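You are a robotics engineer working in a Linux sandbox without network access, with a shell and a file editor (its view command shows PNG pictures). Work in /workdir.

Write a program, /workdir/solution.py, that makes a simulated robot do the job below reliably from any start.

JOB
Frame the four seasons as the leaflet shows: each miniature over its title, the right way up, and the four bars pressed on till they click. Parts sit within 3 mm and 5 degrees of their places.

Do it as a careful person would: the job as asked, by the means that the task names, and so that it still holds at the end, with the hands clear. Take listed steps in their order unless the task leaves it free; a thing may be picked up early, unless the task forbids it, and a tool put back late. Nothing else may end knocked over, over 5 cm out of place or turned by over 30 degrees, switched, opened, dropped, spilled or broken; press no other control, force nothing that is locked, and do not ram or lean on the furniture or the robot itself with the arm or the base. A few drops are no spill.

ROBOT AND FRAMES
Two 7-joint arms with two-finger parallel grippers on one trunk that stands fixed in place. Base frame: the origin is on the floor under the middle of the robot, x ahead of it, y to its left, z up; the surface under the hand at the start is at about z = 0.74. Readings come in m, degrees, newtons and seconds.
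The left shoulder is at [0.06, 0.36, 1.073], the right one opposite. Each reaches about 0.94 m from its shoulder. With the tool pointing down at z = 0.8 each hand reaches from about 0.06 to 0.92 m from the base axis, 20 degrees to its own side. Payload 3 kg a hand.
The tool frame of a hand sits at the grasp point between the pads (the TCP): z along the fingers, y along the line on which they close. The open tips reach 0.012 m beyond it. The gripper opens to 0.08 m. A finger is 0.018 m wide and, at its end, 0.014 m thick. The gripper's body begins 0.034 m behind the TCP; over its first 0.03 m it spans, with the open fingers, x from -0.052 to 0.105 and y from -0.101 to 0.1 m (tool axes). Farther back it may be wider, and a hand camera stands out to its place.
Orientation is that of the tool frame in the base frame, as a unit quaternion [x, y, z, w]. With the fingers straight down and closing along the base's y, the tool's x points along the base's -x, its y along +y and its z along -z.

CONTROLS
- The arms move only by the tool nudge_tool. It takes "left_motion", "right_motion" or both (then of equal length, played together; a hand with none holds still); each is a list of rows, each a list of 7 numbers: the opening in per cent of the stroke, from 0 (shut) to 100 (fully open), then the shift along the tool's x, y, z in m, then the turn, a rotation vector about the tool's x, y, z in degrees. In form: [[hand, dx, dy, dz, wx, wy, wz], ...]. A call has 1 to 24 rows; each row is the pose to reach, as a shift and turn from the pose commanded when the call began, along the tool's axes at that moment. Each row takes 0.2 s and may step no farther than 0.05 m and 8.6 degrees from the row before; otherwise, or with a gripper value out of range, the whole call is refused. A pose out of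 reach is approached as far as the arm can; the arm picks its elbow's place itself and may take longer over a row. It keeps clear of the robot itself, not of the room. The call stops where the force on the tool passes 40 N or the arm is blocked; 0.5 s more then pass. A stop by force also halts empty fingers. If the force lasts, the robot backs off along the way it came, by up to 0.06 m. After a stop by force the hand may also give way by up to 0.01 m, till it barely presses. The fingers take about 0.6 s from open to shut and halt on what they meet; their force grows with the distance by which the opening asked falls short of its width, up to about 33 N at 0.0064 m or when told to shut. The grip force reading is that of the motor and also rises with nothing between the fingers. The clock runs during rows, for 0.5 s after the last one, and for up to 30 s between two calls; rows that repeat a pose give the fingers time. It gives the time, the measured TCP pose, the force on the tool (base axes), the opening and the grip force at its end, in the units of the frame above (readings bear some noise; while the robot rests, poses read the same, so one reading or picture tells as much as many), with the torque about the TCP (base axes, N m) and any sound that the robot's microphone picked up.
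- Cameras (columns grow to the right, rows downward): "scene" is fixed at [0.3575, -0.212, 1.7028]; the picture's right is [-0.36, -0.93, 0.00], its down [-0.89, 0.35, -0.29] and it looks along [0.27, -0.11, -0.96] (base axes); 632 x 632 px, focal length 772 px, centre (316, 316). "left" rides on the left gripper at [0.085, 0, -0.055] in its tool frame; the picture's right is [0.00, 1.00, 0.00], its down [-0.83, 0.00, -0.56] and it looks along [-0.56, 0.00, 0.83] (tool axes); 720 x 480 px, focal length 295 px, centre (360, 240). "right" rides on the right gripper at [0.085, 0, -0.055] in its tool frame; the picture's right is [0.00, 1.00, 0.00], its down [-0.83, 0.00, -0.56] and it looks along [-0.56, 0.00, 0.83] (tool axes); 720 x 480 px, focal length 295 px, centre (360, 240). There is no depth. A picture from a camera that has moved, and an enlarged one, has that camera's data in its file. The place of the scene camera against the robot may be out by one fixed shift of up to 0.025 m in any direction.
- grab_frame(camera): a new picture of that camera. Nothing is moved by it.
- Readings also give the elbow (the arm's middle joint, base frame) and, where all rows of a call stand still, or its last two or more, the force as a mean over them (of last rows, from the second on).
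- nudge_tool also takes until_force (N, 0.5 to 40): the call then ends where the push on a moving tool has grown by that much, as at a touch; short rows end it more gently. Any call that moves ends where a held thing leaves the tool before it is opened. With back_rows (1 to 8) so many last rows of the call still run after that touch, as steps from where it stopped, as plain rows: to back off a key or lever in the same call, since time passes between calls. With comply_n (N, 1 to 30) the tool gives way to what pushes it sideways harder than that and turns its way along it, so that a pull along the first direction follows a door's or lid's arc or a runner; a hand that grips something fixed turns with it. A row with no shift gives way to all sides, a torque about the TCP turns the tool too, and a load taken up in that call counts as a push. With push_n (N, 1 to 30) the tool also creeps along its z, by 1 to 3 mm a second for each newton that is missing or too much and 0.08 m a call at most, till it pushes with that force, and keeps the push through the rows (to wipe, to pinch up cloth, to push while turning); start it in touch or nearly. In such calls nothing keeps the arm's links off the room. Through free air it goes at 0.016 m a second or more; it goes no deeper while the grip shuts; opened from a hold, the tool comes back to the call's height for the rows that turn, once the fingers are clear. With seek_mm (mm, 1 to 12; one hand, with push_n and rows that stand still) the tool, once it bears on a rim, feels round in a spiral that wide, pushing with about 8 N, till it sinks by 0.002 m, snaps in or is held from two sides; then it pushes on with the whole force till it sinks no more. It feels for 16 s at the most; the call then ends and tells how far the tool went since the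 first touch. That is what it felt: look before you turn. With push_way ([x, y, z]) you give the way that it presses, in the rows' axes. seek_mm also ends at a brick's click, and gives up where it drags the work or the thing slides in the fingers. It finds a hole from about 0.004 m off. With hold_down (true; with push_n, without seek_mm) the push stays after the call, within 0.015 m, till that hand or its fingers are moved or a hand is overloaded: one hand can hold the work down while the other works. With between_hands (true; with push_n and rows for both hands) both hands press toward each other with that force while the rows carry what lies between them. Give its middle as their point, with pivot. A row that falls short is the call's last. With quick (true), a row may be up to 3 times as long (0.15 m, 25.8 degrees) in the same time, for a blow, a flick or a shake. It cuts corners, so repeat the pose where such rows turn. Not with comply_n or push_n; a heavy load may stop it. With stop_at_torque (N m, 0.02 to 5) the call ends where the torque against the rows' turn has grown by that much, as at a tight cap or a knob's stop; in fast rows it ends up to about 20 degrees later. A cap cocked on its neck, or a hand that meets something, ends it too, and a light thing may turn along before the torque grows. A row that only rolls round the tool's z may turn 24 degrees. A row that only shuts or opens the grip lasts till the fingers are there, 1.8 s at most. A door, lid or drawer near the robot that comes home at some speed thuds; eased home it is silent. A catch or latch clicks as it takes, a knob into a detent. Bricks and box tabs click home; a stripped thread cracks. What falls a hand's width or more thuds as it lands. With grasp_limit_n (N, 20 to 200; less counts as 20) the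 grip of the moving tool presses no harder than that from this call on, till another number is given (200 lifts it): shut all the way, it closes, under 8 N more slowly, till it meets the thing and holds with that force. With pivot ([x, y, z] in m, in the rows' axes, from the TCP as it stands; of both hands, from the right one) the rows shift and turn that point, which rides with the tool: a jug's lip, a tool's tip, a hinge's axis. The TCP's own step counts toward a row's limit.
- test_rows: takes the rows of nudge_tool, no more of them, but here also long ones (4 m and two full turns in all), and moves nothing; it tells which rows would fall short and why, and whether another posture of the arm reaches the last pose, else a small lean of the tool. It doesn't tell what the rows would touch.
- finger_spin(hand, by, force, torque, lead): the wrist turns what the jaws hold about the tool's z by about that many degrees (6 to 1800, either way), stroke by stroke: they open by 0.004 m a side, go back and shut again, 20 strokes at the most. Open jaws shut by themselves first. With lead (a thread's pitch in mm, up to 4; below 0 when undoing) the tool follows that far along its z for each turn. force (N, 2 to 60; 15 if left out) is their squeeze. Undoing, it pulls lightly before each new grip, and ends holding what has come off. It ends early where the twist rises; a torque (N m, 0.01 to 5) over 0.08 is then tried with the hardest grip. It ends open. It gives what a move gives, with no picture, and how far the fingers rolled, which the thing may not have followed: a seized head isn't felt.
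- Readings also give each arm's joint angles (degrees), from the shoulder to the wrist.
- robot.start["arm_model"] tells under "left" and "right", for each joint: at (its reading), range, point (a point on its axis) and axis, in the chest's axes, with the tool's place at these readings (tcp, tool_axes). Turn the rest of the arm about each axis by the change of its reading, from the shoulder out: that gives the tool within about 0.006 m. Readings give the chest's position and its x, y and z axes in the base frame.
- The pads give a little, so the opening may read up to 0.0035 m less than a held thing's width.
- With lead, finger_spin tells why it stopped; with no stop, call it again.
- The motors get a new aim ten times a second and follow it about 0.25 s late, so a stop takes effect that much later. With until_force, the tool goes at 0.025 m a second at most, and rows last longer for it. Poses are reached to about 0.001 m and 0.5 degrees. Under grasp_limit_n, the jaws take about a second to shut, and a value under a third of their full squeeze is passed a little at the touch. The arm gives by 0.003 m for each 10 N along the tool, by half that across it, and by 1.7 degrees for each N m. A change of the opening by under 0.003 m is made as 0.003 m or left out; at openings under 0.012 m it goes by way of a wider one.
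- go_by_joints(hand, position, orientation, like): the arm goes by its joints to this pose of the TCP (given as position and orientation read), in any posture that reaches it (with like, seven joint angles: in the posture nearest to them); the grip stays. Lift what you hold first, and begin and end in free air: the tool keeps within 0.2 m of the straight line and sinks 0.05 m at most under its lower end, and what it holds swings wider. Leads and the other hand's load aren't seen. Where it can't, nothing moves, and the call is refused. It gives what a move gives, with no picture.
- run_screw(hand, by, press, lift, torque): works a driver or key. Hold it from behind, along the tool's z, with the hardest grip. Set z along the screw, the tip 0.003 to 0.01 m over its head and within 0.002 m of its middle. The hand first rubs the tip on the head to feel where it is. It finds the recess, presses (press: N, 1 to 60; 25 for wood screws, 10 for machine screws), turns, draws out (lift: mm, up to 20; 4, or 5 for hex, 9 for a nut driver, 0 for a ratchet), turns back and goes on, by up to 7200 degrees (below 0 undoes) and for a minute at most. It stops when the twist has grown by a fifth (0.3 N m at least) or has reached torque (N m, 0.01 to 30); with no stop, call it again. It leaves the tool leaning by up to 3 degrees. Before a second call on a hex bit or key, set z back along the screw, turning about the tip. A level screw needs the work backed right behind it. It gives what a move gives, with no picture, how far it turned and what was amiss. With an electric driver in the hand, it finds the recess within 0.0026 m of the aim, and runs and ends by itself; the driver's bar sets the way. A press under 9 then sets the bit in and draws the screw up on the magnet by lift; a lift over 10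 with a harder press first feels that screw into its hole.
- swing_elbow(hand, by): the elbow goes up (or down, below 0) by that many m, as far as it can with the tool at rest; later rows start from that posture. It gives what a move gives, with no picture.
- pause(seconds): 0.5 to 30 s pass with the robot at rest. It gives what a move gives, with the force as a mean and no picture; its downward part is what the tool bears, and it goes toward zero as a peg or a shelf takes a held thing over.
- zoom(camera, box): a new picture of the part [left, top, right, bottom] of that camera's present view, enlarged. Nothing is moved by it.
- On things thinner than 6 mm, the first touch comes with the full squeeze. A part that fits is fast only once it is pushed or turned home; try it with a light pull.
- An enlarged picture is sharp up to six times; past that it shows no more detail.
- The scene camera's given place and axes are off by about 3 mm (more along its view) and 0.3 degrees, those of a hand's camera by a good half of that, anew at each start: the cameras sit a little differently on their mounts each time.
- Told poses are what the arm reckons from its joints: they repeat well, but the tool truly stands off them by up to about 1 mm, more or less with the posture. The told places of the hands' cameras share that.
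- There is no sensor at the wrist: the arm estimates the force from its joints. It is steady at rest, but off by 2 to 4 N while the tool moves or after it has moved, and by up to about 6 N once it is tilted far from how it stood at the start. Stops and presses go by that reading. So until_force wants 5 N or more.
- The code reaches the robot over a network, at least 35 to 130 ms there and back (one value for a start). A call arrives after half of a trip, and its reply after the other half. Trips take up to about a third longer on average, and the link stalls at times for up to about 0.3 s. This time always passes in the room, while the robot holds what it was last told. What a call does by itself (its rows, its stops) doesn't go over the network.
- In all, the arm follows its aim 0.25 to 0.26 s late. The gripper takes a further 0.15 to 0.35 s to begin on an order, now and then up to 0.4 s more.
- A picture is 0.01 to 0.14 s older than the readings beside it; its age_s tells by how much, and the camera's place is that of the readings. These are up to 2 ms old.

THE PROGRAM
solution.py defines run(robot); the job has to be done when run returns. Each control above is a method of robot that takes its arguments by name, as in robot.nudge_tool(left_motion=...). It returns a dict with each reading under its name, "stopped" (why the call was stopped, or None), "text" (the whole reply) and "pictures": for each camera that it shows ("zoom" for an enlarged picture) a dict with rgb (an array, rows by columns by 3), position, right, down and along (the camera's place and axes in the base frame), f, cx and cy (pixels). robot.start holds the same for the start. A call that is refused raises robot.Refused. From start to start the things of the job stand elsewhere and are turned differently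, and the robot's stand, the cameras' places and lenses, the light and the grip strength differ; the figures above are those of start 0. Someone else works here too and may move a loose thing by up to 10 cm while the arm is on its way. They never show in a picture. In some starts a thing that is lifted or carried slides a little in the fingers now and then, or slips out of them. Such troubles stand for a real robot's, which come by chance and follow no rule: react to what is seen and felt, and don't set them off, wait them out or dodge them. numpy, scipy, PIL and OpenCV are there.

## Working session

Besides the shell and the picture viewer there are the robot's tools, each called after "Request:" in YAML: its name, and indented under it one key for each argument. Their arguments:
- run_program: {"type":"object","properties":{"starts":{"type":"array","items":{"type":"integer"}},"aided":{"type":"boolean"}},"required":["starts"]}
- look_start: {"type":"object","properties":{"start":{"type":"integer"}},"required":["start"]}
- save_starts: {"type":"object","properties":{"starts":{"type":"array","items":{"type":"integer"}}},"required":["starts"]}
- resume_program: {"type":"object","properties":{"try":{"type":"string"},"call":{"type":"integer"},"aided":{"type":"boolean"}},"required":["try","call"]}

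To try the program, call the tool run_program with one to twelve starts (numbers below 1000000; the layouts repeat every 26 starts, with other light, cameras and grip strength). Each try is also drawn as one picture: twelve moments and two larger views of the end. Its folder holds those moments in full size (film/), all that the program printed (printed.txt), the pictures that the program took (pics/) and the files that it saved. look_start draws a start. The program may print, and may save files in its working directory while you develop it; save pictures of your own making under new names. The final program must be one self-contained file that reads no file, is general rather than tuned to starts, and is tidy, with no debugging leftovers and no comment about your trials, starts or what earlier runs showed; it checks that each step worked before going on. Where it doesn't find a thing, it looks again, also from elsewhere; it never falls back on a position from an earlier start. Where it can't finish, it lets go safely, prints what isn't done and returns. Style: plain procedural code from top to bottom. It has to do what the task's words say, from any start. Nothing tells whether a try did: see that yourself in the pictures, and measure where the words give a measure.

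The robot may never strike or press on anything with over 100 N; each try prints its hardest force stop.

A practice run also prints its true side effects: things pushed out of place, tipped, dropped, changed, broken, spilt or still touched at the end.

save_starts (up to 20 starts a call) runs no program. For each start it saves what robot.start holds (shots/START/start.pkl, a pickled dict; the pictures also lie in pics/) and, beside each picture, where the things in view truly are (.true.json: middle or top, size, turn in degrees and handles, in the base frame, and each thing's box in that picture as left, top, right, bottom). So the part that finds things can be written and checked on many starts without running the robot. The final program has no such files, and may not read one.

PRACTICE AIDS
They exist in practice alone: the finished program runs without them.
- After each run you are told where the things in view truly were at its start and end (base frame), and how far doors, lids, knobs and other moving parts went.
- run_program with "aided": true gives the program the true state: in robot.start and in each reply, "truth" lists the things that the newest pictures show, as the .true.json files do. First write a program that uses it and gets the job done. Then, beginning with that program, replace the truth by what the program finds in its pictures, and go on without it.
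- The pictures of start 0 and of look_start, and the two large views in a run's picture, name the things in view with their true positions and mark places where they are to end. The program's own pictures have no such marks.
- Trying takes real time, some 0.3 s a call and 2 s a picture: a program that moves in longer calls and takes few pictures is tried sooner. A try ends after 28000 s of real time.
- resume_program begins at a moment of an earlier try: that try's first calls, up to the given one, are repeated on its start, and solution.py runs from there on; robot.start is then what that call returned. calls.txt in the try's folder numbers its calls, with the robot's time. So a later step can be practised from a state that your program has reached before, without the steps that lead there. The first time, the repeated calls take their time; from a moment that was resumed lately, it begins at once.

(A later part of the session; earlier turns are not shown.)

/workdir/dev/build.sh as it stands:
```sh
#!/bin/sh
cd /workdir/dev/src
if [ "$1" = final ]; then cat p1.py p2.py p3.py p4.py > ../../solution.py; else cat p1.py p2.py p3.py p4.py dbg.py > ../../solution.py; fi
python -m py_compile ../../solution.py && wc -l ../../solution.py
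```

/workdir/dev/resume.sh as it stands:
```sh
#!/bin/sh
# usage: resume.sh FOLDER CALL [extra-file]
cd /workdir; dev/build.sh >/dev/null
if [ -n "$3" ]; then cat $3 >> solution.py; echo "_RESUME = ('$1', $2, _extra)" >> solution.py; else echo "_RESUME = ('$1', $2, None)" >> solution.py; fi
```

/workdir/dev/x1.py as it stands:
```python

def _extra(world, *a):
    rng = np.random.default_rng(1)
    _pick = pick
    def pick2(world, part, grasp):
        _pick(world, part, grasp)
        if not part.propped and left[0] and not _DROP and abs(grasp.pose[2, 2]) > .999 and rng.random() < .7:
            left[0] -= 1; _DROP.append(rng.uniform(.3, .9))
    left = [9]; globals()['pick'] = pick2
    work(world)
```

```bash
cd /workdir; cat dev/src/p3.py
```

```text
# ---------------------------------------------------------------- room for the hand

def hand_pose(stance):
    """The hand's pose for a stance: x, y, z, then yaw, pitch and roll from straight down."""
    pose = shift(*stance[:3])
    pose[:3, :3] = Rotation.from_euler("ZYX", stance[3:], degrees=True).as_matrix()
    return pose @ DOWN


def bearing(point):
    return np.degrees(np.arctan2(point[1] - SHOULDER[1], point[0] - SHOULDER[0]))


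def stance_of(pose):
    yaw, pitch, roll = Rotation.from_matrix((pose @ DOWN)[:3, :3]).as_euler("ZYX", degrees=True)
    return np.r_[pose[:3, 3], wrapped(yaw, bearing(pose[:3, 3]) + np.mean(YAW_RANGE) - 180), pitch, roll]


def wrist_of(pose):
    axis = pose[:3, 2]
    flange = pose[:3, 3] - 0.207 * axis
    return flange + 0.088 * unit(np.cross(axis, np.cross(SHOULDER - flange, axis)))


def stretch(pose):
    return np.linalg.norm(wrist_of(pose) - SHOULDER)


def bend(pose):
    """The angle between forearm and hand; where it is small, the elbow swings about wildly."""
    way = wrist_of(pose) - SHOULDER
    length, level = np.linalg.norm(way), np.hypot(*way[:2])
    at_wrist = np.arccos(min((length ** 2 + FOREARM ** 2 - UPPER_ARM ** 2) / (2 * length * FOREARM), 1))
    outward = np.arctan2(pose[:2, 2] @ way[:2] / level, -pose[2, 2])
    return 90 - FOREARM_KINK - np.degrees(at_wrist - np.arctan2(way[2], level) + outward)


def in_reach(pose):
    yaw = stance_of(pose)[3] - bearing(pose[:3, 3])
    return REACH[0] < stretch(pose) < REACH[1] and YAW_RANGE[0] < yaw < YAW_RANGE[1] and bend(pose) > LEAST_BEND


def skin(box, face):
    """The box's corners and a grid of points on one of its level faces (1: low z, 2: high z)."""
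    pose, low, high = box
    xs, ys = (np.linspace(low[k], high[k], int((high[k] - low[k]) / 0.008) + 2) for k in (0, 1))
    return np.vstack([corners(box), placed(pose, list(itertools.product(xs, ys, [box[face][2]])))])


@functools.cache
def hand_skin(opening):
    return np.vstack([skin(box, 2) for box in hand_boxes(np.eye(4), opening)])


def seat_pose(world, seat):
    return world.board @ seat_on_board(seat)


def seat_error(world, seat, pose):
    """The part's pose as seen from its seat; a bar may lie either way round."""
    error = between(seat_pose(world, seat), pose)
    if SEATS[seat][0] not in SEASONS and error[0, 0] < 0:
        error = error @ turn(z=180)
    return untwist(error)


def lies_in_seat(world, seat, pose):
    return (abs(seat_error(world, seat, pose)) < (0.0025, 0.0025, 0.0035, 3, 3, 3)).all()


def free_seats(world, kind=None):
    return [seat for seat, (wanted, *_) in enumerate(SEATS) if seat not in world.filled and kind in (None, wanted)]


def seated_boxes(world):
    return [block(seat_pose(world, seat), SIZE[SEATS[seat][0]]) for seat in world.filled]


def loose_boxes(world, apart_from=None):
    return [block(part.pose, SIZE[part.kind]) for part in world.loose if part is not apart_from]


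def board_boxes(world):
    pegs = [block(world.board @ shift(x, y), (0.006, 0.006, PEG_TOP)) for x, y in PEGS]
    return [block(world.board, BOARD), block(world.board, MAT)] + pegs + seated_boxes(world)


def room(world, pose, points, boxes):
    """The least gap of points that ride on the hand from table, wall, leaflet and the boxes."""
    points = placed(pose, points)
    x, y, height = (points - (0, 0, world.table)).T
    lean = np.radians(LEAFLET_LEAN)
    gaps = [height.min(), y.min() - world.wall - 0.006, wrist_of(pose)[1] - world.wall - 0.11,
            ((world.foot - x) * np.cos(lean) + height * np.sin(lean)).min()]
    low = points[height < 0.065]
    return min(gaps + [gap_to(box, low).min() for box in boxes if len(low)])


def clutter_gap(world, points):
    """The least gap of the points from things that are no part of the kit."""
    aside = world.clutter.query(points[:, :2], distance_upper_bound=0.05)[0]
    return min(np.maximum(aside, points[:, 2] - world.table - CLUTTER_HEIGHT).min(), 0.05)


# ---------------------------------------------------------------- room for the elbow

def arm_model(start):
    """The right arm in the base frame: joint readings and ranges, their axes, and the hand's pose."""
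    model, chest = start["arm_model"]["right"], shift(*start["chest position"])
    chest[:3, :3] = np.transpose(start["chest axes"])
    hand = shift(*model["tcp"])
    hand[:3, :3] = Rotation.from_matrix(np.transpose(model["tool_axes"])).as_matrix()
    axes = np.array(model["axis"]) @ chest[:3, :3].T
    return Record(at=np.array(model["at"]), range=np.transpose(model["range"]), hand=chest @ hand,
                  points=placed(chest, model["point"]), axes=axes / np.linalg.norm(axes, axis=1, keepdims=True))


def arm_at(arm, joints):
    """The hand's pose at these joint angles, a point on each joint's axis, and the axes."""
    turns = Rotation.from_rotvec(arm.axes * (joints - arm.at)[:, None], degrees=True).as_matrix()
    link, points, axes = np.eye(4), [], []
    for point, axis, rotation in zip(arm.points, arm.axes, turns):
        points.append(placed(link, point))
        axes.append(link[:3, :3] @ axis)
        step = shift(*point - rotation @ point)
        step[:3, :3] = rotation
        link = link @ step
    return link @ arm.hand, np.array(points), np.array(axes)


def joints_for(arm, joints, pose, swing=0.0):
    """The joint angles that reach the pose by the least change, with the third one swung by so much."""
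    for wish in (swing, 0, 0, 0):
        hand, points, axes = arm_at(arm, joints)
        slopes = np.vstack([np.cross(axes, hand[:3, 3] - points).T, axes.T])
        inverse = slopes.T @ np.linalg.inv(slopes @ slopes.T + 1e-5 * np.eye(6))
        error = np.r_[(pose - hand)[:3, 3], Rotation.from_matrix(pose[:3, :3] @ hand[:3, :3].T).as_rotvec()]
        idle = (np.eye(7) - inverse @ slopes)[2]
        change = np.degrees(inverse @ error) + idle * wish / max(idle[2], 0.1)
        joints = np.clip(joints + change * min(1, 15 / (abs(change).max() + 1e-9)), *arm.range)
    return joints


def swing_wanted(joints):
    """How far the third joint is from where it holds the elbow a little inward of the arm's plane."""
    return -np.clip(1.5 * joints[1], 0, 35) - joints[2]


def elbow_room(world, joints):
    _, points, axes = arm_at(world.arm, joints)
    return points[3, 1] - world.wall - np.dot(ELBOW_SIZE, (abs(axes[3, 1]), np.hypot(*axes[3, ::2])))


def steady_rows(world, poses):
    """How many of the poses the arm can pass before its elbow strays or nears the wall."""
    joints = world.joints
    for count, pose in enumerate(poses):
        joints = joints_for(world.arm, joints, pose)
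        if abs(swing_wanted(joints)) > 32 or elbow_room(world, joints) < 0.04:
            return count
    return len(poses)


# ---------------------------------------------------------------- moving

def pose_in(reply, hand):
    pose = shift(*reply[hand + "_position"])
    pose[:3, :3] = Rotation.from_quat(reply[hand + "_orientation"]).as_matrix()
    return pose


def rows_for(start, poses, opening):
    return [[100 * opening / STROKE, *untwist(between(start, pose)).tolist()] for pose in poses]


def send(world, poses, **options):
    """Moves the right hand through the poses and keeps track of where it is."""
    reply = world.robot.nudge_tool(right_motion=rows_for(world.hand, poses, world.opening), **options)
    world.hand = pose_in(reply, "right") if reply["stopped"] else poses[-1]
    world.joints, world.width = np.array(reply["right_joint angles"]), reply["right_gripper_width"]
    world.clicked |= any(sound in reply["text"] for sound in ("snap", "click"))
    return reply


def tuck_elbow(world):
    """Swings the elbow back to its safe place, in short moves so that the hand stays where it is."""
    orientation = Rotation.from_matrix(world.hand[:3, :3]).as_quat().tolist()
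    for _ in range(8):
        joints = world.joints
        for _ in range(3):
            joints = joints_for(world.arm, joints, world.hand, np.clip(0.8 * swing_wanted(joints), -6, 6))
        if abs(joints[2] - world.joints[2]) < 3:
            return
        try:
            reply = world.robot.go_by_joints(hand="right", position=world.hand[:3, 3].tolist(),
                                             orientation=orientation, like=joints.tolist())
        except world.robot.Refused:
            return
        world.joints = np.array(reply["right_joint angles"])
        if reply["stopped"]:
            world.hand = pose_in(reply, "right")
            raise Trouble(f"the elbow was stopped: {reply['stopped']}")


def sweep(stances, step):
    """Poses along straight legs between the stances, easing in and out of each leg."""
    poses = []
    for start, end in zip(stances, stances[1:]):
        change = np.subtract(end, start)
        count = max(np.linalg.norm(change[:3]) / step, np.linalg.norm(change[3:]) / 6.8)
        if count > 0.005:
            speeds = np.r_[0.5, np.ones(int(count)), 0.5]
            poses += [hand_pose(start + change * share) for share in np.cumsum(speeds) / speeds.sum()]
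    return poses


def follow(world, stances, step, free_height=np.inf):
    """Moves through the stances and comes to rest; nothing is meant to be touched on the way.

    The elbow drifts as the hand moves. Above the free height it is tucked back whenever need be.
    """
    poses = sweep(stances, step) + [hand_pose(stances[-1])] * 3
    while poses:
        rows = poses[:24]
        if world.hand[2, 3] > free_height and steady_rows(world, rows) < len(rows):
            tuck_elbow(world)
        steady = steady_rows(world, rows)
        stops = [count + 1 for count, pose in enumerate(rows) if pose[2, 3] > free_height]
        if stops and steady < len(rows):
            rows = rows[:max([stops[0]] + [count for count in stops if count <= steady])]
        reply, poses = send(world, rows), poses[len(rows):]
        if reply["stopped"]:
            raise Trouble(f"a move was stopped: {reply['stopped']}")
    if np.linalg.norm(reply["right_position"] - stances[-1][:3]) > 0.008:
        world.hand = pose_in(reply, "right")
        raise Trouble("the hand fell short of its place")


def move(world, goal, step=0.01):
    follow(world, [stance_of(world.hand), stance_of(goal)], step)


def touch(world, goal, force=7):
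    """Goes slowly straight to the goal or until the hand meets something; tells whether it did."""
    poses = sweep([stance_of(world.hand), stance_of(goal)], 0.002)[-22:]
    return bool(send(world, poses + [goal] * 2, until_force=force)["stopped"])


def set_opening(world, opening):
    world.opening = min(opening, STROKE)
    send(world, [world.hand] * 4)


def legs(start, end, height):
    """Ways between two stances, no lower than the height: straight, or turning the hand at some spot."""
    first, last = (np.r_[stance[:2], max(stance[2], height), stance[3:]] for stance in (start, end))
    yield [first, last]
    for lean, spot in itertools.product((1, 0), (first[:2], last[:2], (first[:2] + last[:2]) / 2, *TURNING_SPOTS)):
        yaws = np.clip([first[3], last[3]], *(bearing(spot) + np.array(YAW_RANGE)))
        yield [first, *(np.r_[spot, s[2], yaw, lean * s[4:]] for s, yaw in zip((first, last), yaws)), last]


def travel(world, goal):
    """Takes the hand, and what it holds, to the goal by the lowest route that keeps clear."""
    start, end = stance_of(world.hand), stance_of(goal)
    points, boxes = hand_skin(world.width), loose_boxes(world, world.held)
    if world.board is not None:
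        boxes += board_boxes(world)
    heights = (0.10, 0.16)
    if world.held:
        points = np.vstack([points, skin(block(world.grip, SIZE[world.held.kind]), 1)])
        heights = (0.042, 0.052, 0.07, 0.10)
    drop = max(pose[2, 3] - placed(pose, points)[:, 2].min() for pose in (world.hand, goal))
    least_bend = min(EASY_BEND, bend(world.hand), bend(goal)) - 3
    routes = []
    for height, leg in ((height, leg) for height in heights for leg in legs(start, end, world.table + drop + height)):
        poses = sweep(leg, 0.02) + [hand_pose(leg[-1])]
        gaps = np.array([min(room(world, pose, points, boxes), clutter_gap(world, placed(pose, points)))
                         for pose in poses])
        cost = (40 * np.maximum(0.011 - gaps, 0).sum() + 100 * max(max(map(stretch, poses)) - REACH[1], 0)
                + 0.03 * max(least_bend - min(map(bend, poses)), 0))
        routes.append((cost + 3 * height + 0.001 * len(poses), leg, height))
        if cost == 0:
            break
    _, leg, height = min(routes, key=lambda route: route[0])
    follow(world, [start, *leg, end], 0.025 if world.held else 0.04, world.table + drop + height - 0.002)


def park_left_hand(robot):
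    start = pose_in(robot.start, "left")
    poses = sweep([np.r_[start[:3, 3], 0, 0, 0], np.array(LEFT_REST)], 0.04)
    robot.nudge_tool(left_motion=rows_for(start, poses, STROKE))


# ---------------------------------------------------------------- looking

def look(world, box=None):
    """A picture from the right hand, with the corrected pose of its camera."""
    if box is None:
        picture = world.robot.grab_frame(camera="right")["pictures"]["right"]
    else:
        picture = world.robot.zoom(camera="right", box=[int(value) for value in box])["pictures"]["zoom"]
    view = make_view(picture, [])
    world.hand = view.told @ np.linalg.inv(LENS)
    view.screen, view.camera = hand_boxes(world.hand, world.width), view.told @ world.mount
    return view


def look_at(world, box):
    """An enlarged picture of the box."""
    pixels = project(world.frame, world.hand @ LENS @ world.mount, corners(box))
    size = np.array(world.frame.rgb.shape[1::-1])
    low = np.clip(pixels.min(0) - 25, 0, size - (180, 120))
    return look(world, [*low, *np.clip(pixels.max(0) + 25, low + (180, 120), size)])


def go_to_see(world, target, distance, yaw, pitch):
    """Brings the target into the clear part of the picture; tells whether the hand could go there."""
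    pose = hand_pose([0, 0, 0, yaw, pitch, 0])
    pose[:3, 3] = target - pose[:3, :3] @ (LENS[:3, 3] + distance * CLEAR_SIGHT)
    possible = in_reach(pose) and bend(pose) > EASY_BEND and room(world, pose, hand_skin(STROKE), []) > 0.01
    if possible:
        travel(world, pose)
    return possible


def fit_part(world, view, part, guess, propped):
    """The part's pose near the guess, and the quality of the fit."""
    if part.kind in SEASONS:
        return fit_face(view, world.faces.get(part.kind, part.face), guess, np.eye(4),
                        PROPPED_MINIATURE if propped else LYING_FLAT)
    boxes = [] if propped else loose_boxes(world, part) + seated_boxes(world)
    return fit_bar(view, part.kind, guess, np.eye(4), PROPPED_BAR if propped else LYING_FLAT, boxes, 0.004)


def fit_board(world, view, guess, reach):
    boxes = seated_boxes(world) + loose_boxes(world, world.held)
    if world.held:
        boxes.append(block(world.hand @ world.grip, SIZE[world.held.kind] + (0.004, 0.002, 0)))
    boxes = [(pose, low, high - (0, 0, 0.0015)) for pose, low, high in boxes]
    return fit(view, board_marks(world.filled), guess, (0.01, 0.01, 0.002, 0.2, 0.2, 3), boxes, reach)


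def find_board(world, view):
    plan = plan_view(view, view.camera, AREA, world.table + MAT[2], 0.003)
    score, middle, yaw = best_matches(plan, {"board": board_pattern(0.003, world.filled)}, 4, plan.seen)["board"]
    world.board = lying(*middle[:2], world.table, yaw)
    pose, quality = fit_board(world, view, world.board, 0.008)
    if score < 0.55 or quality < 0.6:
        raise Trouble("the backboard is not in sight")
    world.board = lying(*pose[:2, 3], world.table, yaw_of(pose))


def within_limits(world, plan, margin=0.0):
    """The cells of the plan that are seen and lie before the leaflet and the wall."""
    return plan.seen & (plan.points[..., 0] < world.foot - margin) & (plan.points[..., 1] > world.wall + margin)


def missing(world, kind):
    """How many parts of this kind are neither seated nor known to lie loose."""
    return len(free_seats(world, kind)) - sum(part.kind == kind for part in world.loose)


def check_windows(world, view):
    """Strikes off miniatures that no longer show in their windows, and takes up those that newly do."""
    for seat, kind in enumerate(SEASONS):
        if kind in world.faces:
            pose, quality = fit_face(view, world.faces[kind], seat_pose(world, seat), np.eye(4), LYING_FLAT)
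            if quality < 0.6 or not lies_in_seat(world, seat, pose):
                world.filled.pop(seat, None)
            elif seat not in world.filled:
                yield Record(kind=kind, pose=pose, face=None, sure=True, propped=False)


def seek_miniature(world, view, kind):
    """Searches round the place where a miniature was last seen; it may have fallen onto something."""
    steps = sorted(itertools.product(np.arange(-2, 3) * 0.06, repeat=2), key=np.linalg.norm)
    for step in steps:
        point = np.r_[world.last_seen[kind][:2, 3] + step, world.table + 0.012]
        if in_picture(view, project(view, view.camera, point)):
            pose, quality = seek_face(view, world.faces[kind], point)
            if quality > 0.75 and -0.02 < pose[2, 3] - world.table < 0.06:
                yield Record(kind=kind, pose=pose, face=None, sure=False, propped=True)
                return


def sight_miniatures(world, view):
    """The miniatures that are not yet seated; only those that lie flat on the table are sure."""
    patterns = {kind: miniature_pattern(kind, 0.0025) for kind in SEASONS if missing(world, kind)}
    plan = plan_view(view, view.camera, AREA, world.table + SIZE[SEASONS[0]][2], 0.0025)
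    for kind, (score, middle, yaw) in best_matches(plan, patterns, 8, within_limits(world, plan)).items():
        guess = lying(*middle[:2], world.table, yaw)
        if kind in world.faces:
            pose, quality = fit_face(view, world.faces[kind], guess, np.eye(4), LYING_FLAT)
            sure = quality > 0.75 and gap_to(block(world.board, BOARD), pose[:3, 3]) > 0.02
        else:
            pose, quality = fit(view, part_marks(kind), guess, LYING_FLAT, [], 0.004)
            sure = score > 0.7 and quality > 0.3
        if sure:
            pose = lying(*pose[:2, 3], world.table, yaw_of(pose))
            yield Record(kind=kind, pose=pose, face=face_picture(view, view.rgb, pose), sure=True, propped=False)
        elif kind in world.faces:
            yield from seek_miniature(world, view, kind)


def sight_bars(world, view):
    """The stripes that may belong to loose bars, as if these lay flat on the table."""
    plan = plan_view(view, view.camera, AREA, world.table + SIZE["long bar"][2], 0.001)
    seated = [block(seat_pose(world, seat) @ shift(z=SIZE[SEATS[seat][0]][2]), SIZE[SEATS[seat][0]] * (1, 0.5, 0.01))
              for seat in world.filled if SEATS[seat][0] not in SEASONS]
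    for middle, yaw, length in find_stripes(plan, within_limits(world, plan)):
        for kind in ("long bar", "short bar"):
            if -0.013 < length - SIZE[kind][0] < 0.025 and not hidden(view.camera[:3, 3], middle[None], seated)[0]:
                guess = lying(*middle[:2], world.table, yaw)
                pose, quality = fit_bar(view, kind, guess, np.eye(4), LYING_FLAT, [], 0.002)
                underside = placed(guess, np.linspace(-0.5, 0.5, 30)[:, None] * (length, 0, 0))
                sure = quality > 0.6 and gap_to(block(world.board, BOARD), underside).min() > 0.008
                pose = lying(*pose[:2, 3], world.table, yaw_of(pose)) if sure else guess
                yield Record(kind=kind, pose=pose, sure=sure, propped=False)


def stripe_ends(kind, pose):
    length, _, height = SIZE[kind]
    return placed(pose, [(-length / 2, 0, height), (length / 2, 0, height)])


def bar_between(kind, first, last):
    """The pose of a bar whose stripe runs through the two points."""
    x, y, z = last - first
    return (shift(*(first + last) / 2) @ turn(z=np.degrees(np.arctan2(y, x)))
            @ turn(y=-np.degrees(np.arctan2(z, np.hypot(x, y)))) @ shift(z=-SIZE[kind][2]))


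def sight_plane(part, eye):
    """The downward normal of the plane through the eye and the bar's stripe."""
    normal = unit(np.cross(*stripe_ends(part.kind, part.pose) - eye))
    return normal if normal[2] < 0 else -normal


def triangulate(world, view, part, eye):
    """A bar's pose from where its stripe was seen from the eye and is seen in this view; with its quality."""
    ends, near, normal = stripe_ends(part.kind, part.pose), view.camera[:3, 3], sight_plane(part, eye)
    guesses = [bar_between(part.kind, *ends + (eye - ends) * np.array(lifts)[:, None] / (eye - ends)[:, 2:])
               for lifts in itertools.product(np.arange(0, 0.045, 0.01), repeat=2)]
    pose, _ = max((fit_part(world, view, part, guess, True) for guess in guesses), key=lambda result: result[1])
    rays = stripe_ends(part.kind, pose) - near
    pose = bar_between(part.kind, *near + rays * ((eye - near) @ normal / (rays @ normal))[:, None])
    return fit_bar(view, part.kind, pose, np.eye(4), TRIANGULATED, [], 0.001)


def inspect(world, part, eye):
    """Looks closely at a part, seen before from the eye, that may lie on something; tells whether it is there."""
    if part.kind in SEASONS:
        way, slant, distance, good = -part.pose[:3, 2], 30, 0.15, 0.75
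    else:
        way, slant, distance, good = unit(unit(part.pose[:3, 3] - eye) + 0.6 * sight_plane(part, eye)), 0, 0.2, 0.55
    angles = itertools.product(yaw_of(part.pose) + np.arange(0, 360, 45), (15, 0, -15, -30))
    angles = sorted(angles, key=lambda pair: abs(
        angle_between(way, hand_pose([0, 0, 0, *pair, 0])[:3, :3] @ CLEAR_SIGHT) - slant) + abs(pair[1]) / 5)
    if any(go_to_see(world, part.pose[:3, 3] + (0, 0, 0.025), distance, *pair) for pair in angles[:14]):
        view = look(world)
        pose, quality = (fit_part(world, view, part, part.pose, True) if part.kind in SEASONS
                         else triangulate(world, view, part, eye))
        heights = corners(block(pose, SIZE[part.kind]))[::2, 2] - world.table
        if quality > good and -0.008 < heights.min() < 0.045:
            raised = heights.max() > 0.007
            if raised or not part.sure:
                part.pose = pose if raised else lying(*pose[:2, 3], world.table, yaw_of(pose))
            part.propped = raised and not any(lies_in_seat(world, seat, pose) for seat in free_seats(world, part.kind))
            return True
    return part.sure


def survey(world, overview, suspect=None):
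    """Finds the board, the loose parts, the limits of the table and what else stands on it.

    Doubtful parts, and those of the suspect kind, get a second look from close by.
    """
    set_opening(world, STROKE)
    travel(world, hand_pose(overview))
    view = look(world, OVERVIEW_BOX)
    world.loose = []
    find_board(world, view)
    plan = plan_view(view, view.camera, AREA, world.table, 0.002)
    world.wall, world.foot, world.front, bare = find_limits(plan, world.board)
    for sight in (check_windows, sight_bars, sight_miniatures):
        for part in sorted(sight(world, view), key=lambda part: not part.sure):
            if missing(world, part.kind):
                if part.sure and part.kind != suspect or inspect(world, part, view.camera[:3, 3]):
                    world.loose.append(part)
                    world.last_seen[part.kind] = part.pose
    points = plan.points[~bare & within_limits(world, plan, 0.01)]
    points = points[points[:, 0] > world.front + 0.01]
    known = hidden(view.camera[:3, 3], points, board_boxes(world) + loose_boxes(world), 0.008)
    world.clutter = cKDTree(points[~known, :2])


def calibrate(world):
    """Finds how the camera truly sits on the hand, and the table's height, from views of the board."""
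    views, edges, boxes = [], [], loose_boxes(world)
    for yaw, pitch in CALIBRATION_VIEWS:
        if go_to_see(world, world.board[:3, 3], 0.27, bearing(world.board[:3, 3]) + yaw, pitch):
            view = look_at(world, block(world.board, BOARD))
            seen, quality = fit(view, board_marks({}), world.board, (0.01, 0.01, 0.01, 1, 1, 2),
                                boxes, 0.008)
            if quality > 0.7:
                views.append(view)
                edges.append(find_edges(view, board_marks({}), seen, boxes, 0.0007))
    if len(views) < 4:
        raise Trouble("too few good views of the backboard")

    def errors(values):
        mount, board, *wobbles = map(twist, values.reshape(-1, 6))
        return np.concatenate([misses(view, view.told @ mount @ wobble, world.board @ board, found)
                               for view, wobble, found in zip(views, wobbles, edges)])

    spread = np.ravel([(0.003, 0.003, 0.005, 0.2, 0.2, 0.2), (0.01, 0.01, 0.001, 0.01, 0.01, 2)]
                      + [(0.0003, 0.0003, 0.0003, 0.04, 0.04, 0.04)] * len(views))
    values = np.zeros(len(spread))
    for tolerance in (30, 3):
        values = adjust(errors, values, spread, np.concatenate([trust_in(found) for found in edges]), tolerance)
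    if np.quantile(abs(errors(values)), 0.85) > 2.5:
        raise Trouble("the views of the backboard do not agree")
    world.mount, world.table = twist(values[:6]), world.table + values[8]
    world.calibrated = True
```

```bash
cd /workdir; cat dev/src/p4.py dev/src/dbg.py
```

```text
# ---------------------------------------------------------------- choosing a grip

def make_grasp(kind, side, along=0, skew=0, pitch=0, roll=0):
    """A grip: the hand's pose in the part's frame before and after the pads have squared the part."""
    length, width, height = SIZE[kind]
    depth = 0.009 if kind in SEASONS else 0.0095 if roll else 0.007
    middle, tool = turn(z=side) @ shift(-along, 0, height - depth / 2), DOWN @ shift(z=depth / 2 - TIP)
    span = length if side % 180 else width
    slant, tilt = np.radians(abs(skew)), np.radians(abs(roll))
    opening = span / np.cos(slant) + 0.022 * np.tan(slant) + depth * np.sin(tilt) + 0.010
    return Record(pose=middle @ turn(z=skew) @ turn(y=pitch) @ turn(x=roll) @ tool,
                  squared=middle @ turn(y=pitch) @ tool, span=span, opening=round(opening, 3),
                  cost=abs(pitch) + 2 * abs(roll) + 2 * abs(skew) + 400 * abs(along) + 0.1 * (side % 180))


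def upright_grasps(kind):
    """Grips that can set the part into its seat, with its near end in the camera's view."""
    if kind in SEASONS:
        choices = itertools.product((0, 90, 180, 270), (0, -0.008, 0.008))
    else:
        choices = itertools.product((0, 180), (0.032, 0.045) if kind == "long bar" else (0, 0.015, 0.03))
    return [make_grasp(kind, *choice) for choice in choices]


def leaning_grasps(kind):
    if kind in SEASONS:
        choices = itertools.product((0, 90, 180, 270), (0, -0.01, 0.01), range(-24, 25, 6),
                                    range(-40, 41, 8), (0, -5, 5))
    else:
        choices = itertools.product((0, 180), (0, -0.02, 0.02, -0.04, 0.04), (0,),
                                    range(-30, 31, 10), range(-33, 34, 3))
    grasps = [make_grasp(kind, *choice) for choice in choices]
    return sorted((grasp for grasp in grasps if grasp.opening < STROKE + 0.005), key=lambda grasp: grasp.cost)


def hand_room(world, hand, opening, boxes):
    """The room that the hand has at this pose and on its approach; below 0 if out of reach."""
    poses = [hand, hand @ shift(z=-APPROACH)]
    if not all(in_reach(pose) for pose in poses):
        return -1.0
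    return min(room(world, pose, hand_skin(min(opening, STROKE)), boxes) for pose in poses)


def direct_grasp(world, part, pose, seat):
    """The best upright grip that works both at this pose and at the seat, if there is one."""
    others = loose_boxes(world, part)
    neighbours = seated_boxes(world) if part.kind in SEASONS else []
    rated = []
    for grasp in upright_grasps(part.kind):
        gap = min(hand_room(world, pose @ grasp.pose, grasp.opening, others + board_boxes(world)),
                  hand_room(world, seat_pose(world, seat) @ grasp.pose, grasp.span + 0.006, others + neighbours))
        if gap > 0.002:
            crowding = clutter_gap(world, placed(pose @ grasp.pose, hand_skin(grasp.opening)))
            rated.append((grasp.cost - 8000 * min(gap, 0.005) - 1000 * min(crowding, 0.01), grasp))
    return min(rated, key=lambda rating: rating[0])[1] if rated else None


def free_places(world, part):
    """Places on the bare table for the part, the nearest first."""
    places = []
    boxes = loose_boxes(world, part) + [block(world.board, BOARD)]
    outline = skin(block(np.eye(4), SIZE[part.kind]), 1)
    for x, y, spin in itertools.product(np.arange(world.front + 0.03, world.foot - 0.07, 0.025),
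                                        np.arange(world.wall + 0.13, 0.1, 0.03), range(-180, 180, 45)):
        pose = lying(x, y, world.table, yaw_of(part.pose) + spin)
        points = placed(pose, outline)
        if points[:, 0].min() > world.front and all(gap_to(box, points).min() > 0.025 for box in boxes):
            if clutter_gap(world, points) > 0.03 and bend(pose @ DOWN) > EASY_BEND:
                places.append((np.linalg.norm(pose[:2, 3] - part.pose[:2, 3]) + abs(spin) / 1500, pose))
    return [pose for _, pose in sorted(places, key=lambda place: place[0])]


def possible_grasps(world, part, boxes):
    """The grips that can take the part where it lies, each with its room; the best first."""
    rated = []
    for grasp in leaning_grasps(part.kind):
        if len(rated) >= 12 and grasp.cost > min(rating[0] for rating in rated) + 50:
            break
        gap = hand_room(world, part.pose @ grasp.pose, grasp.opening, boxes)
        if gap > 0.001:
            rated.append((grasp.cost - 10000 * min(gap, 0.005), gap, grasp))
    return [(gap, grasp) for _, gap, grasp in sorted(rated, key=lambda rating: rating[0])[:12]]


def detour(world, part, seat, away_from=None):
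    """A grip that can take the part and a free place from which an upright grip will do, or None."""
    boxes = loose_boxes(world, part) + board_boxes(world)
    places = [place for place in free_places(world, part)
              if away_from is None or gap_to(block(place, SIZE[part.kind]), away_from[:3, 3]) > 0.10]
    for gap, grasp in possible_grasps(world, part, boxes):
        for place in places:
            hand = place @ grasp.squared
            if bend(hand) > EASY_BEND and hand_room(world, hand, grasp.span + 0.012, boxes) > min(gap, 0.003) - 0.0005:
                if direct_grasp(world, part, place, seat):
                    return grasp, place
    return None


def next_seat(world, kind=None):
    """The first free seat (for this kind) in the leaflet's order; of two for like bars, the nearer one."""
    seats = free_seats(world, kind or SEATS[free_seats(world)[0]][0])
    return min(seats, key=lambda seat: seat_pose(world, seat)[0, 3])


def next_move(world, seat):
    """What to take, with which grip, and the free place that it goes to (None: into the seat)."""
    kind = SEATS[seat][0]
    for part in world.loose:
        way = part.propped and detour(world, part, next_seat(world, part.kind))
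        if way:
            return part, *way
    parts = sorted((part for part in world.loose if part.kind == kind),
                   key=lambda part: np.linalg.norm(part.pose[:2, 3] - world.board[:2, 3]))
    if not parts:
        raise Trouble(f"no {kind} is in sight")
    for part, _ in itertools.product(parts, range(1 if kind in SEASONS else 2)):
        grasp = direct_grasp(world, part, part.pose, seat)
        if grasp:
            return part, grasp, None
        if kind not in SEASONS:
            part.pose = part.pose @ turn(z=180)
    for part in parts:
        way = detour(world, part, seat)
        if way:
            return part, *way
    target = parts[0].pose
    for gap, part in sorted(((gap_to(block(part.pose, SIZE[part.kind]), target[:3, 3]), part)
                             for part in world.loose if part is not parts[0]), key=lambda pair: pair[0]):
        way = gap < 0.10 and detour(world, part, next_seat(world, part.kind), away_from=target)
        if way:
            return part, *way
    raise Trouble(f"there is no way to take hold of the {kind}")


# ---------------------------------------------------------------- taking and setting down

def measure_loose(world, part):
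    """Measures the part close up; the first close look at a miniature also learns its painting."""
    view = look_at(world, block(part.pose, SIZE[part.kind]))
    pose, quality = fit_part(world, view, part, part.pose, part.propped)
    if quality > 0.55 and part.kind in SEASONS and part.kind not in world.faces:
        pose, quality = fit(view, part_marks(part.kind), pose, np.maximum(LYING_FLAT, 0.002),
                            loose_boxes(world, part) + seated_boxes(world), 0.002)
        if quality > 0.55:
            world.faces[part.kind] = face_picture(view, softened(view, pose), pose)
    if quality < 0.55 or np.linalg.norm((pose - part.pose)[:3, 3]) > 0.008:
        raise Trouble(f"the {part.kind} is no longer where it was")
    part.pose = pose


def measure_grip(world, exact=True):
    """Finds how the held part sits in the hand by now."""
    kind = world.held.kind
    if abs(world.width - world.span) > 0.005:
        raise Trouble(f"the {kind} is not between the fingers")
    view = look_at(world, block(world.hand @ world.grip, SIZE[kind]))
    if kind in SEASONS:
        starts = [(0, 0, z, 0, pitch, 0) for z in (0, 0.005) for pitch in (0, -10, 10)]
        frame, quality = fit_face(view, world.faces[kind], world.hand, world.grip, HELD_SQUARE, starts)
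    else:
        frame, quality = None, 0
        for z, pitch in itertools.product((0, 0.004), (0, -3, 3, -6, 6)):
            if quality < 0.88:
                start = twist((0, 0, z, 0, pitch, 0))
                pose, rating = fit_bar(view, kind, world.hand, start @ world.grip, HELD_SQUARE, [], 0.002, exact)
                if rating > quality:
                    frame, quality = pose @ start, rating
    if quality < 0.7:
        raise Trouble(f"the {kind} has shifted in the fingers")
    world.grip = between(world.hand, frame) @ world.grip


def hand_for(world, pose):
    """The hand's pose that brings the held part to this pose."""
    return pose @ np.linalg.inv(world.grip)


def pick(world, part, grasp):
    world.handled, world.clicked = part.kind, False
    set_opening(world, grasp.opening)
    travel(world, part.pose @ grasp.pose @ shift(z=-APPROACH))
    measure_loose(world, part)
    move(world, part.pose @ grasp.pose @ shift(z=-0.016))
    if touch(world, part.pose @ grasp.pose):
        raise Trouble(f"the fingers met something at the {part.kind}")
    set_opening(world, grasp.span + 0.001)
    set_opening(world, 0)
    if not -0.005 < world.width - grasp.span < 0.012:
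        raise Trouble(f"the {part.kind} is not between the fingers")
    world.held, world.span, world.grip = part, grasp.span, np.linalg.inv(grasp.squared)
    move(world, shift(z=0.012) @ world.hand, 0.005)
    measure_grip(world, exact=False)


def let_go(world, play):
    """Opens the fingers a little and draws the hand back along them."""
    set_opening(world, world.width + play)
    if world.held:
        world.last_seen[world.held.kind], world.held = world.hand @ world.grip, None
    move(world, world.hand @ shift(z=-APPROACH))


def set_aside(world, place):
    travel(world, hand_for(world, place @ shift(z=0.02)))
    with contextlib.suppress(Trouble):
        measure_grip(world, exact=False)
    move(world, hand_for(world, place @ shift(z=0.01)))
    touch(world, hand_for(world, place @ shift(z=-0.002)), 5)
    world.held.pose = place
    let_go(world, 0.012)


def recover(world):
    """After a trouble: sets down what the hand still holds and draws the hand back."""
    with contextlib.suppress(Trouble, world.robot.Refused):
        set_opening(world, world.opening)
        if world.held and world.width > 0.01:
            world.held.pose = world.hand @ world.grip
            move(world, shift(z=0.012) @ world.hand, 0.005)
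            boxes = loose_boxes(world, world.held) + board_boxes(world)
            for place in free_places(world, world.held):
                if hand_room(world, hand_for(world, place), world.span + 0.012, boxes) > 0.001:
                    return set_aside(world, place)
    with contextlib.suppress(Trouble, world.robot.Refused):
        set_opening(world, world.opening)
        if world.held and world.width > 0.01:
            touch(world, shift(z=world.table + TIP - world.hand[2, 3]) @ world.hand, 5)
        let_go(world, 0.01)


# ---------------------------------------------------------------- seating

def measure_board(world):
    view = look(world)
    pose, quality = fit_board(world, view, world.board, 0.004)
    if quality < 0.7:
        raise Trouble("the backboard is no longer where it was")
    world.board = pose
    return view


def line_up(world, seat, height):
    """Hovers the held part over its seat until a fresh look shows it in line."""
    for _ in range(5):
        measure_board(world)
        measure_grip(world)
        error = seat_error(world, seat, world.hand @ world.grip) - (0, 0, height, 0, 0, 0)
        print('  ERR', error * (1e3, 1e3, 1e3, 1, 1, 1))
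        if (abs(error) < (0.002, 0.002, 0.003, 1.5, 1.5, 1)).all():
            return
        move(world, hand_for(world, seat_pose(world, seat) @ shift(z=height)), 0.003)
    raise Trouble(f"the {world.held.kind} would not line up with its seat")


def lower(world, seat, height):
    """Brings the lined-up part down till it meets something; gives its height over the seat."""
    def over(gap):
        return hand_for(world, seat_pose(world, seat) @ shift(z=gap))

    move(world, over(height - 0.002), 0.001)
    touch(world, over(-0.005), 7 if world.held.kind in SEASONS else 10)
    measure_grip(world)
    print('  LOW', seat_error(world, seat, world.hand @ world.grip) * (1e3, 1e3, 1e3, 1, 1, 1))
    return seat_error(world, seat, world.hand @ world.grip)[2]


def insert(world, seat):
    """Sets the held part into its window or onto its pegs and lets go of it."""
    part = world.held
    height = {"long bar": 0.015, "short bar": 0.029}.get(part.kind, 0.010)
    travel(world, hand_for(world, seat_pose(world, seat) @ shift(z=0.032)))
    for _ in range(4):
        line_up(world, seat, height)
        if lower(world, seat, height) < (0.0025 if part.kind in SEASONS else 0.004):
            part.pose = seat_pose(world, seat)
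            return let_go(world, 0.005)
        move(world, hand_for(world, seat_pose(world, seat) @ shift(z=height)), 0.003)
    raise Trouble(f"the {part.kind} would not go into its seat")


def hover(world, seat):
    """Brings the empty hand to where it would be after letting go of the part in this seat."""
    hands = [seat_pose(world, seat) @ grasp.pose for grasp in upright_grasps(SEATS[seat][0])]
    best = max(hands, key=lambda hand: min(hand_room(world, hand, 0.03, []), 0.01))
    travel(world, best @ shift(z=-APPROACH))


def press_home(world, seat):
    """Presses a bar that sits on its pegs with the shut fingertips, until it clicks."""
    top = seat_pose(world, seat) @ shift(z=SIZE[SEATS[seat][0]][2])
    hand = top @ turn(z=180 * round(yaw_of(between(top, world.hand @ DOWN)) / 180)) @ DOWN @ shift(z=-TIP)
    set_opening(world, 0)
    for force, along in ((32, 0), (36, 0), (36, 0.02), (36, -0.02)):
        if not world.clicked:
            move(world, hand @ shift(along, 0, -0.007))
            send(world, [world.hand @ shift(z=0.001 * row) for row in range(1, 25)], until_force=force)
            print('  PRESS', world.clicked, (world.hand - hand)[:3, 3] * 1e3)
            move(world, world.hand @ shift(z=-0.007))
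    move(world, hand @ shift(z=-APPROACH))
    if not world.clicked:
        raise Trouble(f"the {SEATS[seat][0]} did not click")


def finish(world, seat, part):
    """Checks from close by that the part lies in its seat, and presses a bar home."""
    view = measure_board(world)
    home = seat_pose(world, seat)
    pose, quality = fit_part(world, view, part, home, True)
    print('SEATED', seat_error(world, seat, pose) * (1e3, 1e3, 1e3, 1, 1, 1))
    if quality < 0.6 or not lies_in_seat(world, seat, pose):
        raise Trouble(f"the {part.kind} does not lie right in its seat")
    if part.kind in SEASONS:
        home = fit(view, top_marks(shift(), part.kind, 0.003), home, IN_SEAT, [], 0.001)[0]
    else:
        press_home(world, seat)
    world.loose = [other for other in world.loose if other is not part]
    world.filled[seat] = between(world.board, home)


# ---------------------------------------------------------------- the job

def advance(world):
    """Seats the next part, or moves one part to where it is easier to take."""
    seat = next_seat(world)
    for part in [] if any(part.propped for part in world.loose) else world.loose:
        if part.kind == SEATS[seat][0] and lies_in_seat(world, seat, part.pose):
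            hover(world, seat)
            return finish(world, seat, part)
    part, grasp, place = next_move(world, seat)
    pick(world, part, grasp)
    if place is None:
        insert(world, seat)
        finish(world, seat, part)
    else:
        set_aside(world, place)


def work(world):
    """Looks and advances in turn, until all is seated or no more headway is made."""
    setbacks = 0
    for _ in range(45):
        try:
            survey(world, OVERVIEWS[setbacks // 2 % len(OVERVIEWS)], world.handled if setbacks else None)
            if len(world.filled) == len(SEATS) or setbacks > 7:
                return
            if world.calibrated:
                advance(world)
            else:
                calibrate(world)
            setbacks = 0
        except (Trouble, world.robot.Refused) as trouble:
            print(f"Looking again: {trouble}.")
            setbacks += 1
            recover(world)


def run(robot):
    world = Record(robot=robot, arm=arm_model(robot.start), joints=np.array(robot.start["right_joint angles"]),
                   hand=pose_in(robot.start, "right"), width=STROKE, opening=STROKE,
                   held=None, span=None, grip=None, handled=None, clicked=False,
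                   frame=make_view(robot.start["pictures"]["right"], []), mount=np.eye(4), calibrated=False,
                   table=TABLE_HEIGHT, wall=AREA[2], foot=AREA[1], front=AREA[0],
                   clutter=cKDTree(np.zeros((0, 2))), board=None, filled={}, loose=[], faces={}, last_seen={})
    park_left_hand(robot)
    work(world)
    undone = [SEATS[seat][0] for seat in free_seats(world)]
    print(f"Not done: {', '.join(undone)}." if undone else "The four seasons are framed.")


# ---- debug tail
import time as _t
_print, _L = print, []
def print(*a): _L.append(' '.join(str(x) for x in a))
np.set_printoptions(precision=2, suppress=True, linewidth=160)
_fit, _send, _look, _N, _W, _ff, _mg = fit, send, look, [0, 0], [], fit_face, measure_grip
tilt_of = lambda P: angle_between(P[:3, 2], np.array([0, 0, 1.]))
_K = (1e3, 1e3, 1e3, 1, 1, 1)
def _who():
    import sys
    f = sys._getframe(2)
    while f.f_code.co_name in ('fit_part', '<genexpr>'): f = f.f_back
    return f.f_code.co_name
def fit(view, marks, guess, spread, boxes, reach):
    import sys
    pose, q = _fit(view, marks, guess, spread, boxes, reach)
    who = sys._getframe(1).f_code.co_name
    d = untwist(between(guess, pose)) * _K
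    if who not in ('sight_miniatures', 'calibrate', 'fit_board', 'fit_bar', 'finish') or (q < 0.75 and who != 'fit_bar'): print(f'  fit {who} pic{_N[1]} q={q:.2f} d={d}')
    if who != 'fit_bar': _N.append((_N[1], who, view.camera, pose, guess, marks.astype("f4"), boxes))
    return pose, q
def fit_face(view, face, frame, offset, spread, *starts):
    import sys
    pose, q = _ff(view, face, frame, offset, spread, *starts)
    who = _who()
    if who == 'seek_face': return pose, q
    if who not in ('measure_grip', 'check_windows', 'sight_miniatures') or .5 < q < .85: print(f'  face {who} pic{_N[1]} q={q:.2f} d={untwist(between(frame, pose)) * _K}')
    if who != 'measure_grip': _N.append((_N[1], who, view.camera, pose @ offset, frame @ offset, part_marks('summer').astype("f4"), []))
    return pose, q
_fb = fit_bar
def fit_bar(view, kind, frame, offset, spread, boxes, reach, *a):
    import sys
    pose, q = _fb(view, kind, frame, offset, spread, boxes, reach, *a)
    who = _who()
    if who == 'triangulate' and spread is not TRIANGULATED: return pose, q
    if who not in ('measure_grip', 'sight_bars', 'inspect') or (q < .7 and who == 'sight_bars'): print(f'  bar {who} pic{_N[1]} q={q:.2f} d={untwist(between(frame, pose)) * _K}')
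    if who not in ('measure_grip', 'inspect'): _N.append((_N[1], who, view.camera, pose @ offset, frame @ offset, part_marks(kind).astype("f4"), boxes))
    return pose, q
def measure_grip(world, **k):
    g = world.grip
    try: _mg(world, **k)
    finally:
        k = world.held.kind; v = _V[0]
        q = settle(v, part_marks(k), world.hand @ world.grip, np.full(6, 1e-6), [], .0007)[1]
        print(f'  grip {k} pic{_N[1]} edge q={q:.2f} w={world.width} d={untwist(world.grip @ np.linalg.inv(g)) * _K}')
        _N.append((_N[1], 'grip', v.camera, world.hand @ world.grip, world.hand @ g, part_marks(k).astype("f4"), []))
_V, _E = [None], [1, 0, 0]
_te = tuck_elbow
def tuck_elbow(world):
    q = world.joints; _te(world); _E[2] += 1
    print(f'  tuck {q.round().astype(int)} -> {world.joints.round().astype(int)} room {elbow_room(world, q):.3f} -> {elbow_room(world, world.joints):.3f} z {world.hand[2, 3]:.3f}')
def send(world, poses, **options):
    r = _send(world, poses, **options); _N[0] += 1
    if not _W: _W.append(world)
    _E[0] = min(_E[0], elbow_room(world, world.joints)); _E[1] = max(_E[1], abs(world.joints[2]))
    snd = [l for l in r['text'].split('\n') if not l.startswith(('left', 'right', 'chest', 'time'))]
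    snd = [l for l in snd if not l.startswith(('stop', 'hardest'))]
    if 'passed its limit' in str(r['stopped']) or 'blocked' in str(r['stopped']) or any('snap' not in l for l in snd): import sys; print('! t', r['time_s'], sys._getframe(1).f_code.co_name, sys._getframe(2).f_code.co_name, str(r['stopped'])[:70], snd)
    if r['stopped'] or snd: print(f"  t={r['time_s']} {str(r['stopped'])[11:75]} {snd} F={r['right_ft_force']} w={world.width}")
    return r
_P = []
def look(world, box=None):
    v = _V[0] = _look(world, box); _N[1] += 1
    cv2.imwrite(f'v{_N[1]:03d}.jpg', v.rgb[..., ::-1].astype('u1'), [1, 95])
    _P.append(dict(told=v.told, camera=v.camera, f=v.f, centre=v.centre, hand=world.hand, width=world.width, board=world.board, grip=world.grip,
                   held=world.held and world.held.kind, filled=dict(world.filled), loose=[(p.kind, p.pose) for p in world.loose], table=world.table))
    return v
def _wrap(name, show):
    f = globals()[name]
    def g(*a, **k):
        t = _t.process_time()
        try: r = f(*a, **k)
        except Trouble as e: print(f'{name} TROUBLE {e}'); raise
        print(f'{name} [{_t.process_time() - t:.1f}s]', show(r, *a)); return r
    globals()[name] = g
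_p = lambda P: f'({P[0,3]:.3f},{P[1,3]:.3f},{P[2,3]:.4f},{yaw_of(P):.0f})'
_wrap('survey', lambda r, w, *a: f'board {_p(w.board)} wall {w.wall:.3f} foot {w.foot:.3f} front {w.front:.3f} clutter {w.clutter.n} ' + ' '.join(p.kind[:3] + _p(p.pose) for p in w.loose))
_wrap('inspect', lambda r, w, p, e: f'{p.kind} found {r} sure {p.sure} propped {p.propped} {_p(p.pose)} tilt {tilt_of(p.pose):.1f} pic{_N[1]}')
_wrap('calibrate', lambda r, w: f'mount {untwist(w.mount) * (1e3, 1e3, 1e3, 1, 1, 1)} table {w.table:.4f}')
_wrap('next_move', lambda r, w, *a: f'seat {a[0]} {r[0].kind} {Rotation.from_matrix((r[1].pose @ DOWN)[:3, :3]).as_euler("ZYX", degrees=True)} place {None if r[2] is None else _p(r[2])}')
_wrap('pick', lambda r, w, p, g: f'{p.kind} w={w.width} stance {stance_of(w.hand)} grip {untwist(w.grip @ g.squared) * (1e3, 1e3, 1e3, 1, 1, 1)}')
_wrap('seek_face', lambda r, v, f, pt: f'{pt} q={r[1]:.2f} {_p(r[0])} tilt {tilt_of(r[0]):.0f}')
_DROP, _follow = [], follow
def follow(world, stances, step, *a):
    if _DROP and a and world.held:
        share = _DROP.pop(0)
        if share:
            poses = sweep(stances, step); n = max(int(share * len(poses)), 2)
            while n > 21: send(world, poses[:20]); poses = poses[20:]; n -= 20
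            rows = rows_for(world.hand, (poses + poses[-1:] * 3)[:n + 3], 0)
            for row in rows[n - 1:]: row[0] = min(100 * (world.span + 0.012) / STROKE, 100)
            r = world.robot.nudge_tool(right_motion=rows); world.hand = pose_in(r, 'right'); send(world, [world.hand] * 8)
            print('DROP', world.held.kind, _p(world.hand @ world.grip), world.width)
            raise Trouble(f'dropped the {world.held.kind}')
    return _follow(world, stances, step, *a)
_C, _S = [0], {}
class _Count:
    def __init__(self, robot): self._r = robot
    def __getattr__(self, name):
        a = getattr(self._r, name)
        if name in ('start', 'Refused'): return a
        def f(**k):
            r = a(**k); _C[0] += 1; return r
        return f
def _keep(name):
    f = globals()[name]
    def g(world, *a):
        import pickle
        _S[_C[0]] = name, a, pickle.dumps({k: v for k, v in vars(world).items() if k not in ('robot', 'frame')})
        print(f'@{_C[0]} {name}')
        return f(world, *a)
    globals()[name] = g
_keep('survey'); _keep('insert')
_run = run
def _resume(robot, folder, call, extra):
    import pickle
    name, a, state = pickle.load(open(f'/workdir/runs/{folder}/S.pkl', 'rb'))[call]
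    world = Record(robot=robot, frame=Record(rgb=np.zeros((480, 720, 3)), **pickle.load(open(f'/workdir/runs/{folder}/S.pkl', 'rb'))['frame']), **pickle.loads(state))
    _C[0] = call; _W.append(world)
    if not hasattr(world, 'last_seen'): world.last_seen = {world.handled: world.hand @ world.grip}
    if not hasattr(world, 'arm'):
        world.arm = arm_model(pickle.load(open('/workdir/shots/8/start.pkl', 'rb')))
    world.joints = np.array(robot.start['right_joint angles']) if 'right_joint angles' in robot.start else world.joints
    if extra: return extra(world, *a)
    if name == 'insert':
        try: part = world.held; insert(world, *a); finish(world, *a, part)
        except Trouble as e: print(f'Looking again: {e}'); recover(world)
    work(world)
_RESUME = None
def run(robot):
    import pickle, traceback
    try: _resume(_Count(robot), *_RESUME) if _RESUME else _run(_Count(robot))
    except Exception: print(traceback.format_exc()[-500:]); _print(traceback.format_exc()[-500:])
    _S['frame'] = dict(f=_W[0].frame.f, centre=_W[0].frame.centre); pickle.dump(_S, open('S.pkl', 'wb'))
    pickle.dump((_P, _N[2:]), open('P.pkl', 'wb')); pickle.dump(_W[0].faces, open('faces.pkl', 'wb'))
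    open('log.txt', 'w').write('\n'.join(_L)); _print(*[l for l in _L if l.startswith(('Look', 'Not', 'The', '!'))][-8:], sep='\n')
    _print('END filled', list(_W[0].filled), 'elbow', np.round(_E, 3).tolist(), 'cpu', round(_t.process_time()))
```

```bash
cd /workdir; dev/resume.sh 021_start5 187 dev/x1.py; tail -3 solution.py; ls runs | tail -8
```

```text
    left = [9]; globals()['pick'] = pick2
    work(world)
_RESUME = ('021_start5', 187, _extra)
021_start2
021_start3
021_start4
021_start5
021_start6
022_start6
023_start5
024_start2
```

Request:
resume_program:
  try: "021_start5"
  call: 187

```text
start 5: the program ran to its end; ended at 452 s after 47 calls; force stops 0; side effects: none; picture: runs/025_start5/film.png
truly, at the start (base frame, m): frame backboard middle [0.671, -0.227, 0.752], turned -90.0 degrees; autumn miniature middle [0.508, -0.226, 0.748], turned 113.0 degrees; winter miniature middle [0.503, -0.43, 0.748], turned -114.0 degrees; spring miniature middle [0.719, -0.435, 0.748], turned 5.0 degrees; summer miniature middle [0.812, -0.444, 0.748], turned 89.0 degrees; long frame bar middle [0.81, -0.209, 0.752], turned -93.0 degrees; short frame bar middle [0.681, -0.079, 0.752], turned -90.0 degrees; long frame bar middle [0.853, -0.21, 0.752], turned -90.0 degrees; short frame bar middle [0.711, -0.03, 0.752], turned -98.0 degrees; rinsing grid middle [0.615, 0.112, 0.767], turned 90.0 degrees; rinsing grid middle [0.703, 0.112, 0.767], turned 90.0 degrees; yellow rinsing cup middle [0.615, 0.195, 0.762], turned 90.0 degrees; blue rinsing cup middle [0.703, 0.195, 0.762], turned 90.0 degrees; rinsing grid middle [0.791, 0.112, 0.767], turned 90.0 degrees; red rinsing cup middle [0.791, 0.195, 0.762], turned 90.0 degrees
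truly, at the end (base frame, m): frame backboard middle [0.671, -0.227, 0.752], turned -90.0 degrees; autumn miniature middle [0.638, -0.184, 0.762], turned -90.0 degrees; winter miniature middle [0.639, -0.27, 0.762], turned -90.0 degrees; spring miniature middle [0.71, -0.184, 0.762], turned -90.0 degrees; summer miniature middle [0.711, -0.27, 0.762], turned -90.0 degrees; long frame bar middle [0.628, -0.225, 0.782], turned -90.0 degrees; short frame bar middle [0.681, -0.079, 0.752], turned -90.0 degrees; long frame bar middle [0.853, -0.21, 0.752], turned -90.0 degrees; short frame bar middle [0.711, -0.03, 0.752], turned -98.0 degrees; frame leaflet middle [0.982, -0.242, 0.873], turned -91.0 degrees; rinsing grid middle [0.615, 0.112, 0.767], turned 90.0 degrees; rinsing grid middle [0.703, 0.112, 0.767], turned 90.0 degrees; rinsing grid middle [0.791, 0.112, 0.767], turned 90.0 degrees; yellow rinsing cup middle [0.615, 0.195, 0.762], turned 90.0 degrees; brush washer base middle [0.675, 0.35, 0.758], turned -90.0 degrees; red ringed brush middle [0.67, 0.483, 0.761], turned -90.0 degrees
         ~^^^^^^^^^
  File "solution.py", line 1069, in survey
    for part in sorted(sight(world, view), key=lambda part: not part.sure):
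                ~~~~~~^^^^^^^^^^^^^^^^^^^^^^^^^^^^^^^^^^^^^^^^^^^^^^^^^^^^
  File "solution.py", line 985, in sight_miniatures
    yield from seek_miniature(world, view, kind)
  File "solution.py", line 961, in seek_miniature
    point = np.r_[world.last_seen[kind][:2, 3] + step, world.table + 0.012]
                  ~~~~~~~~~~~~~~~^^^^^^
KeyError: 'winter'

Looking again: dropped the long bar.
END filled [0, 1] elbow [0.097, 58.6, 5.0] cpu 15
```

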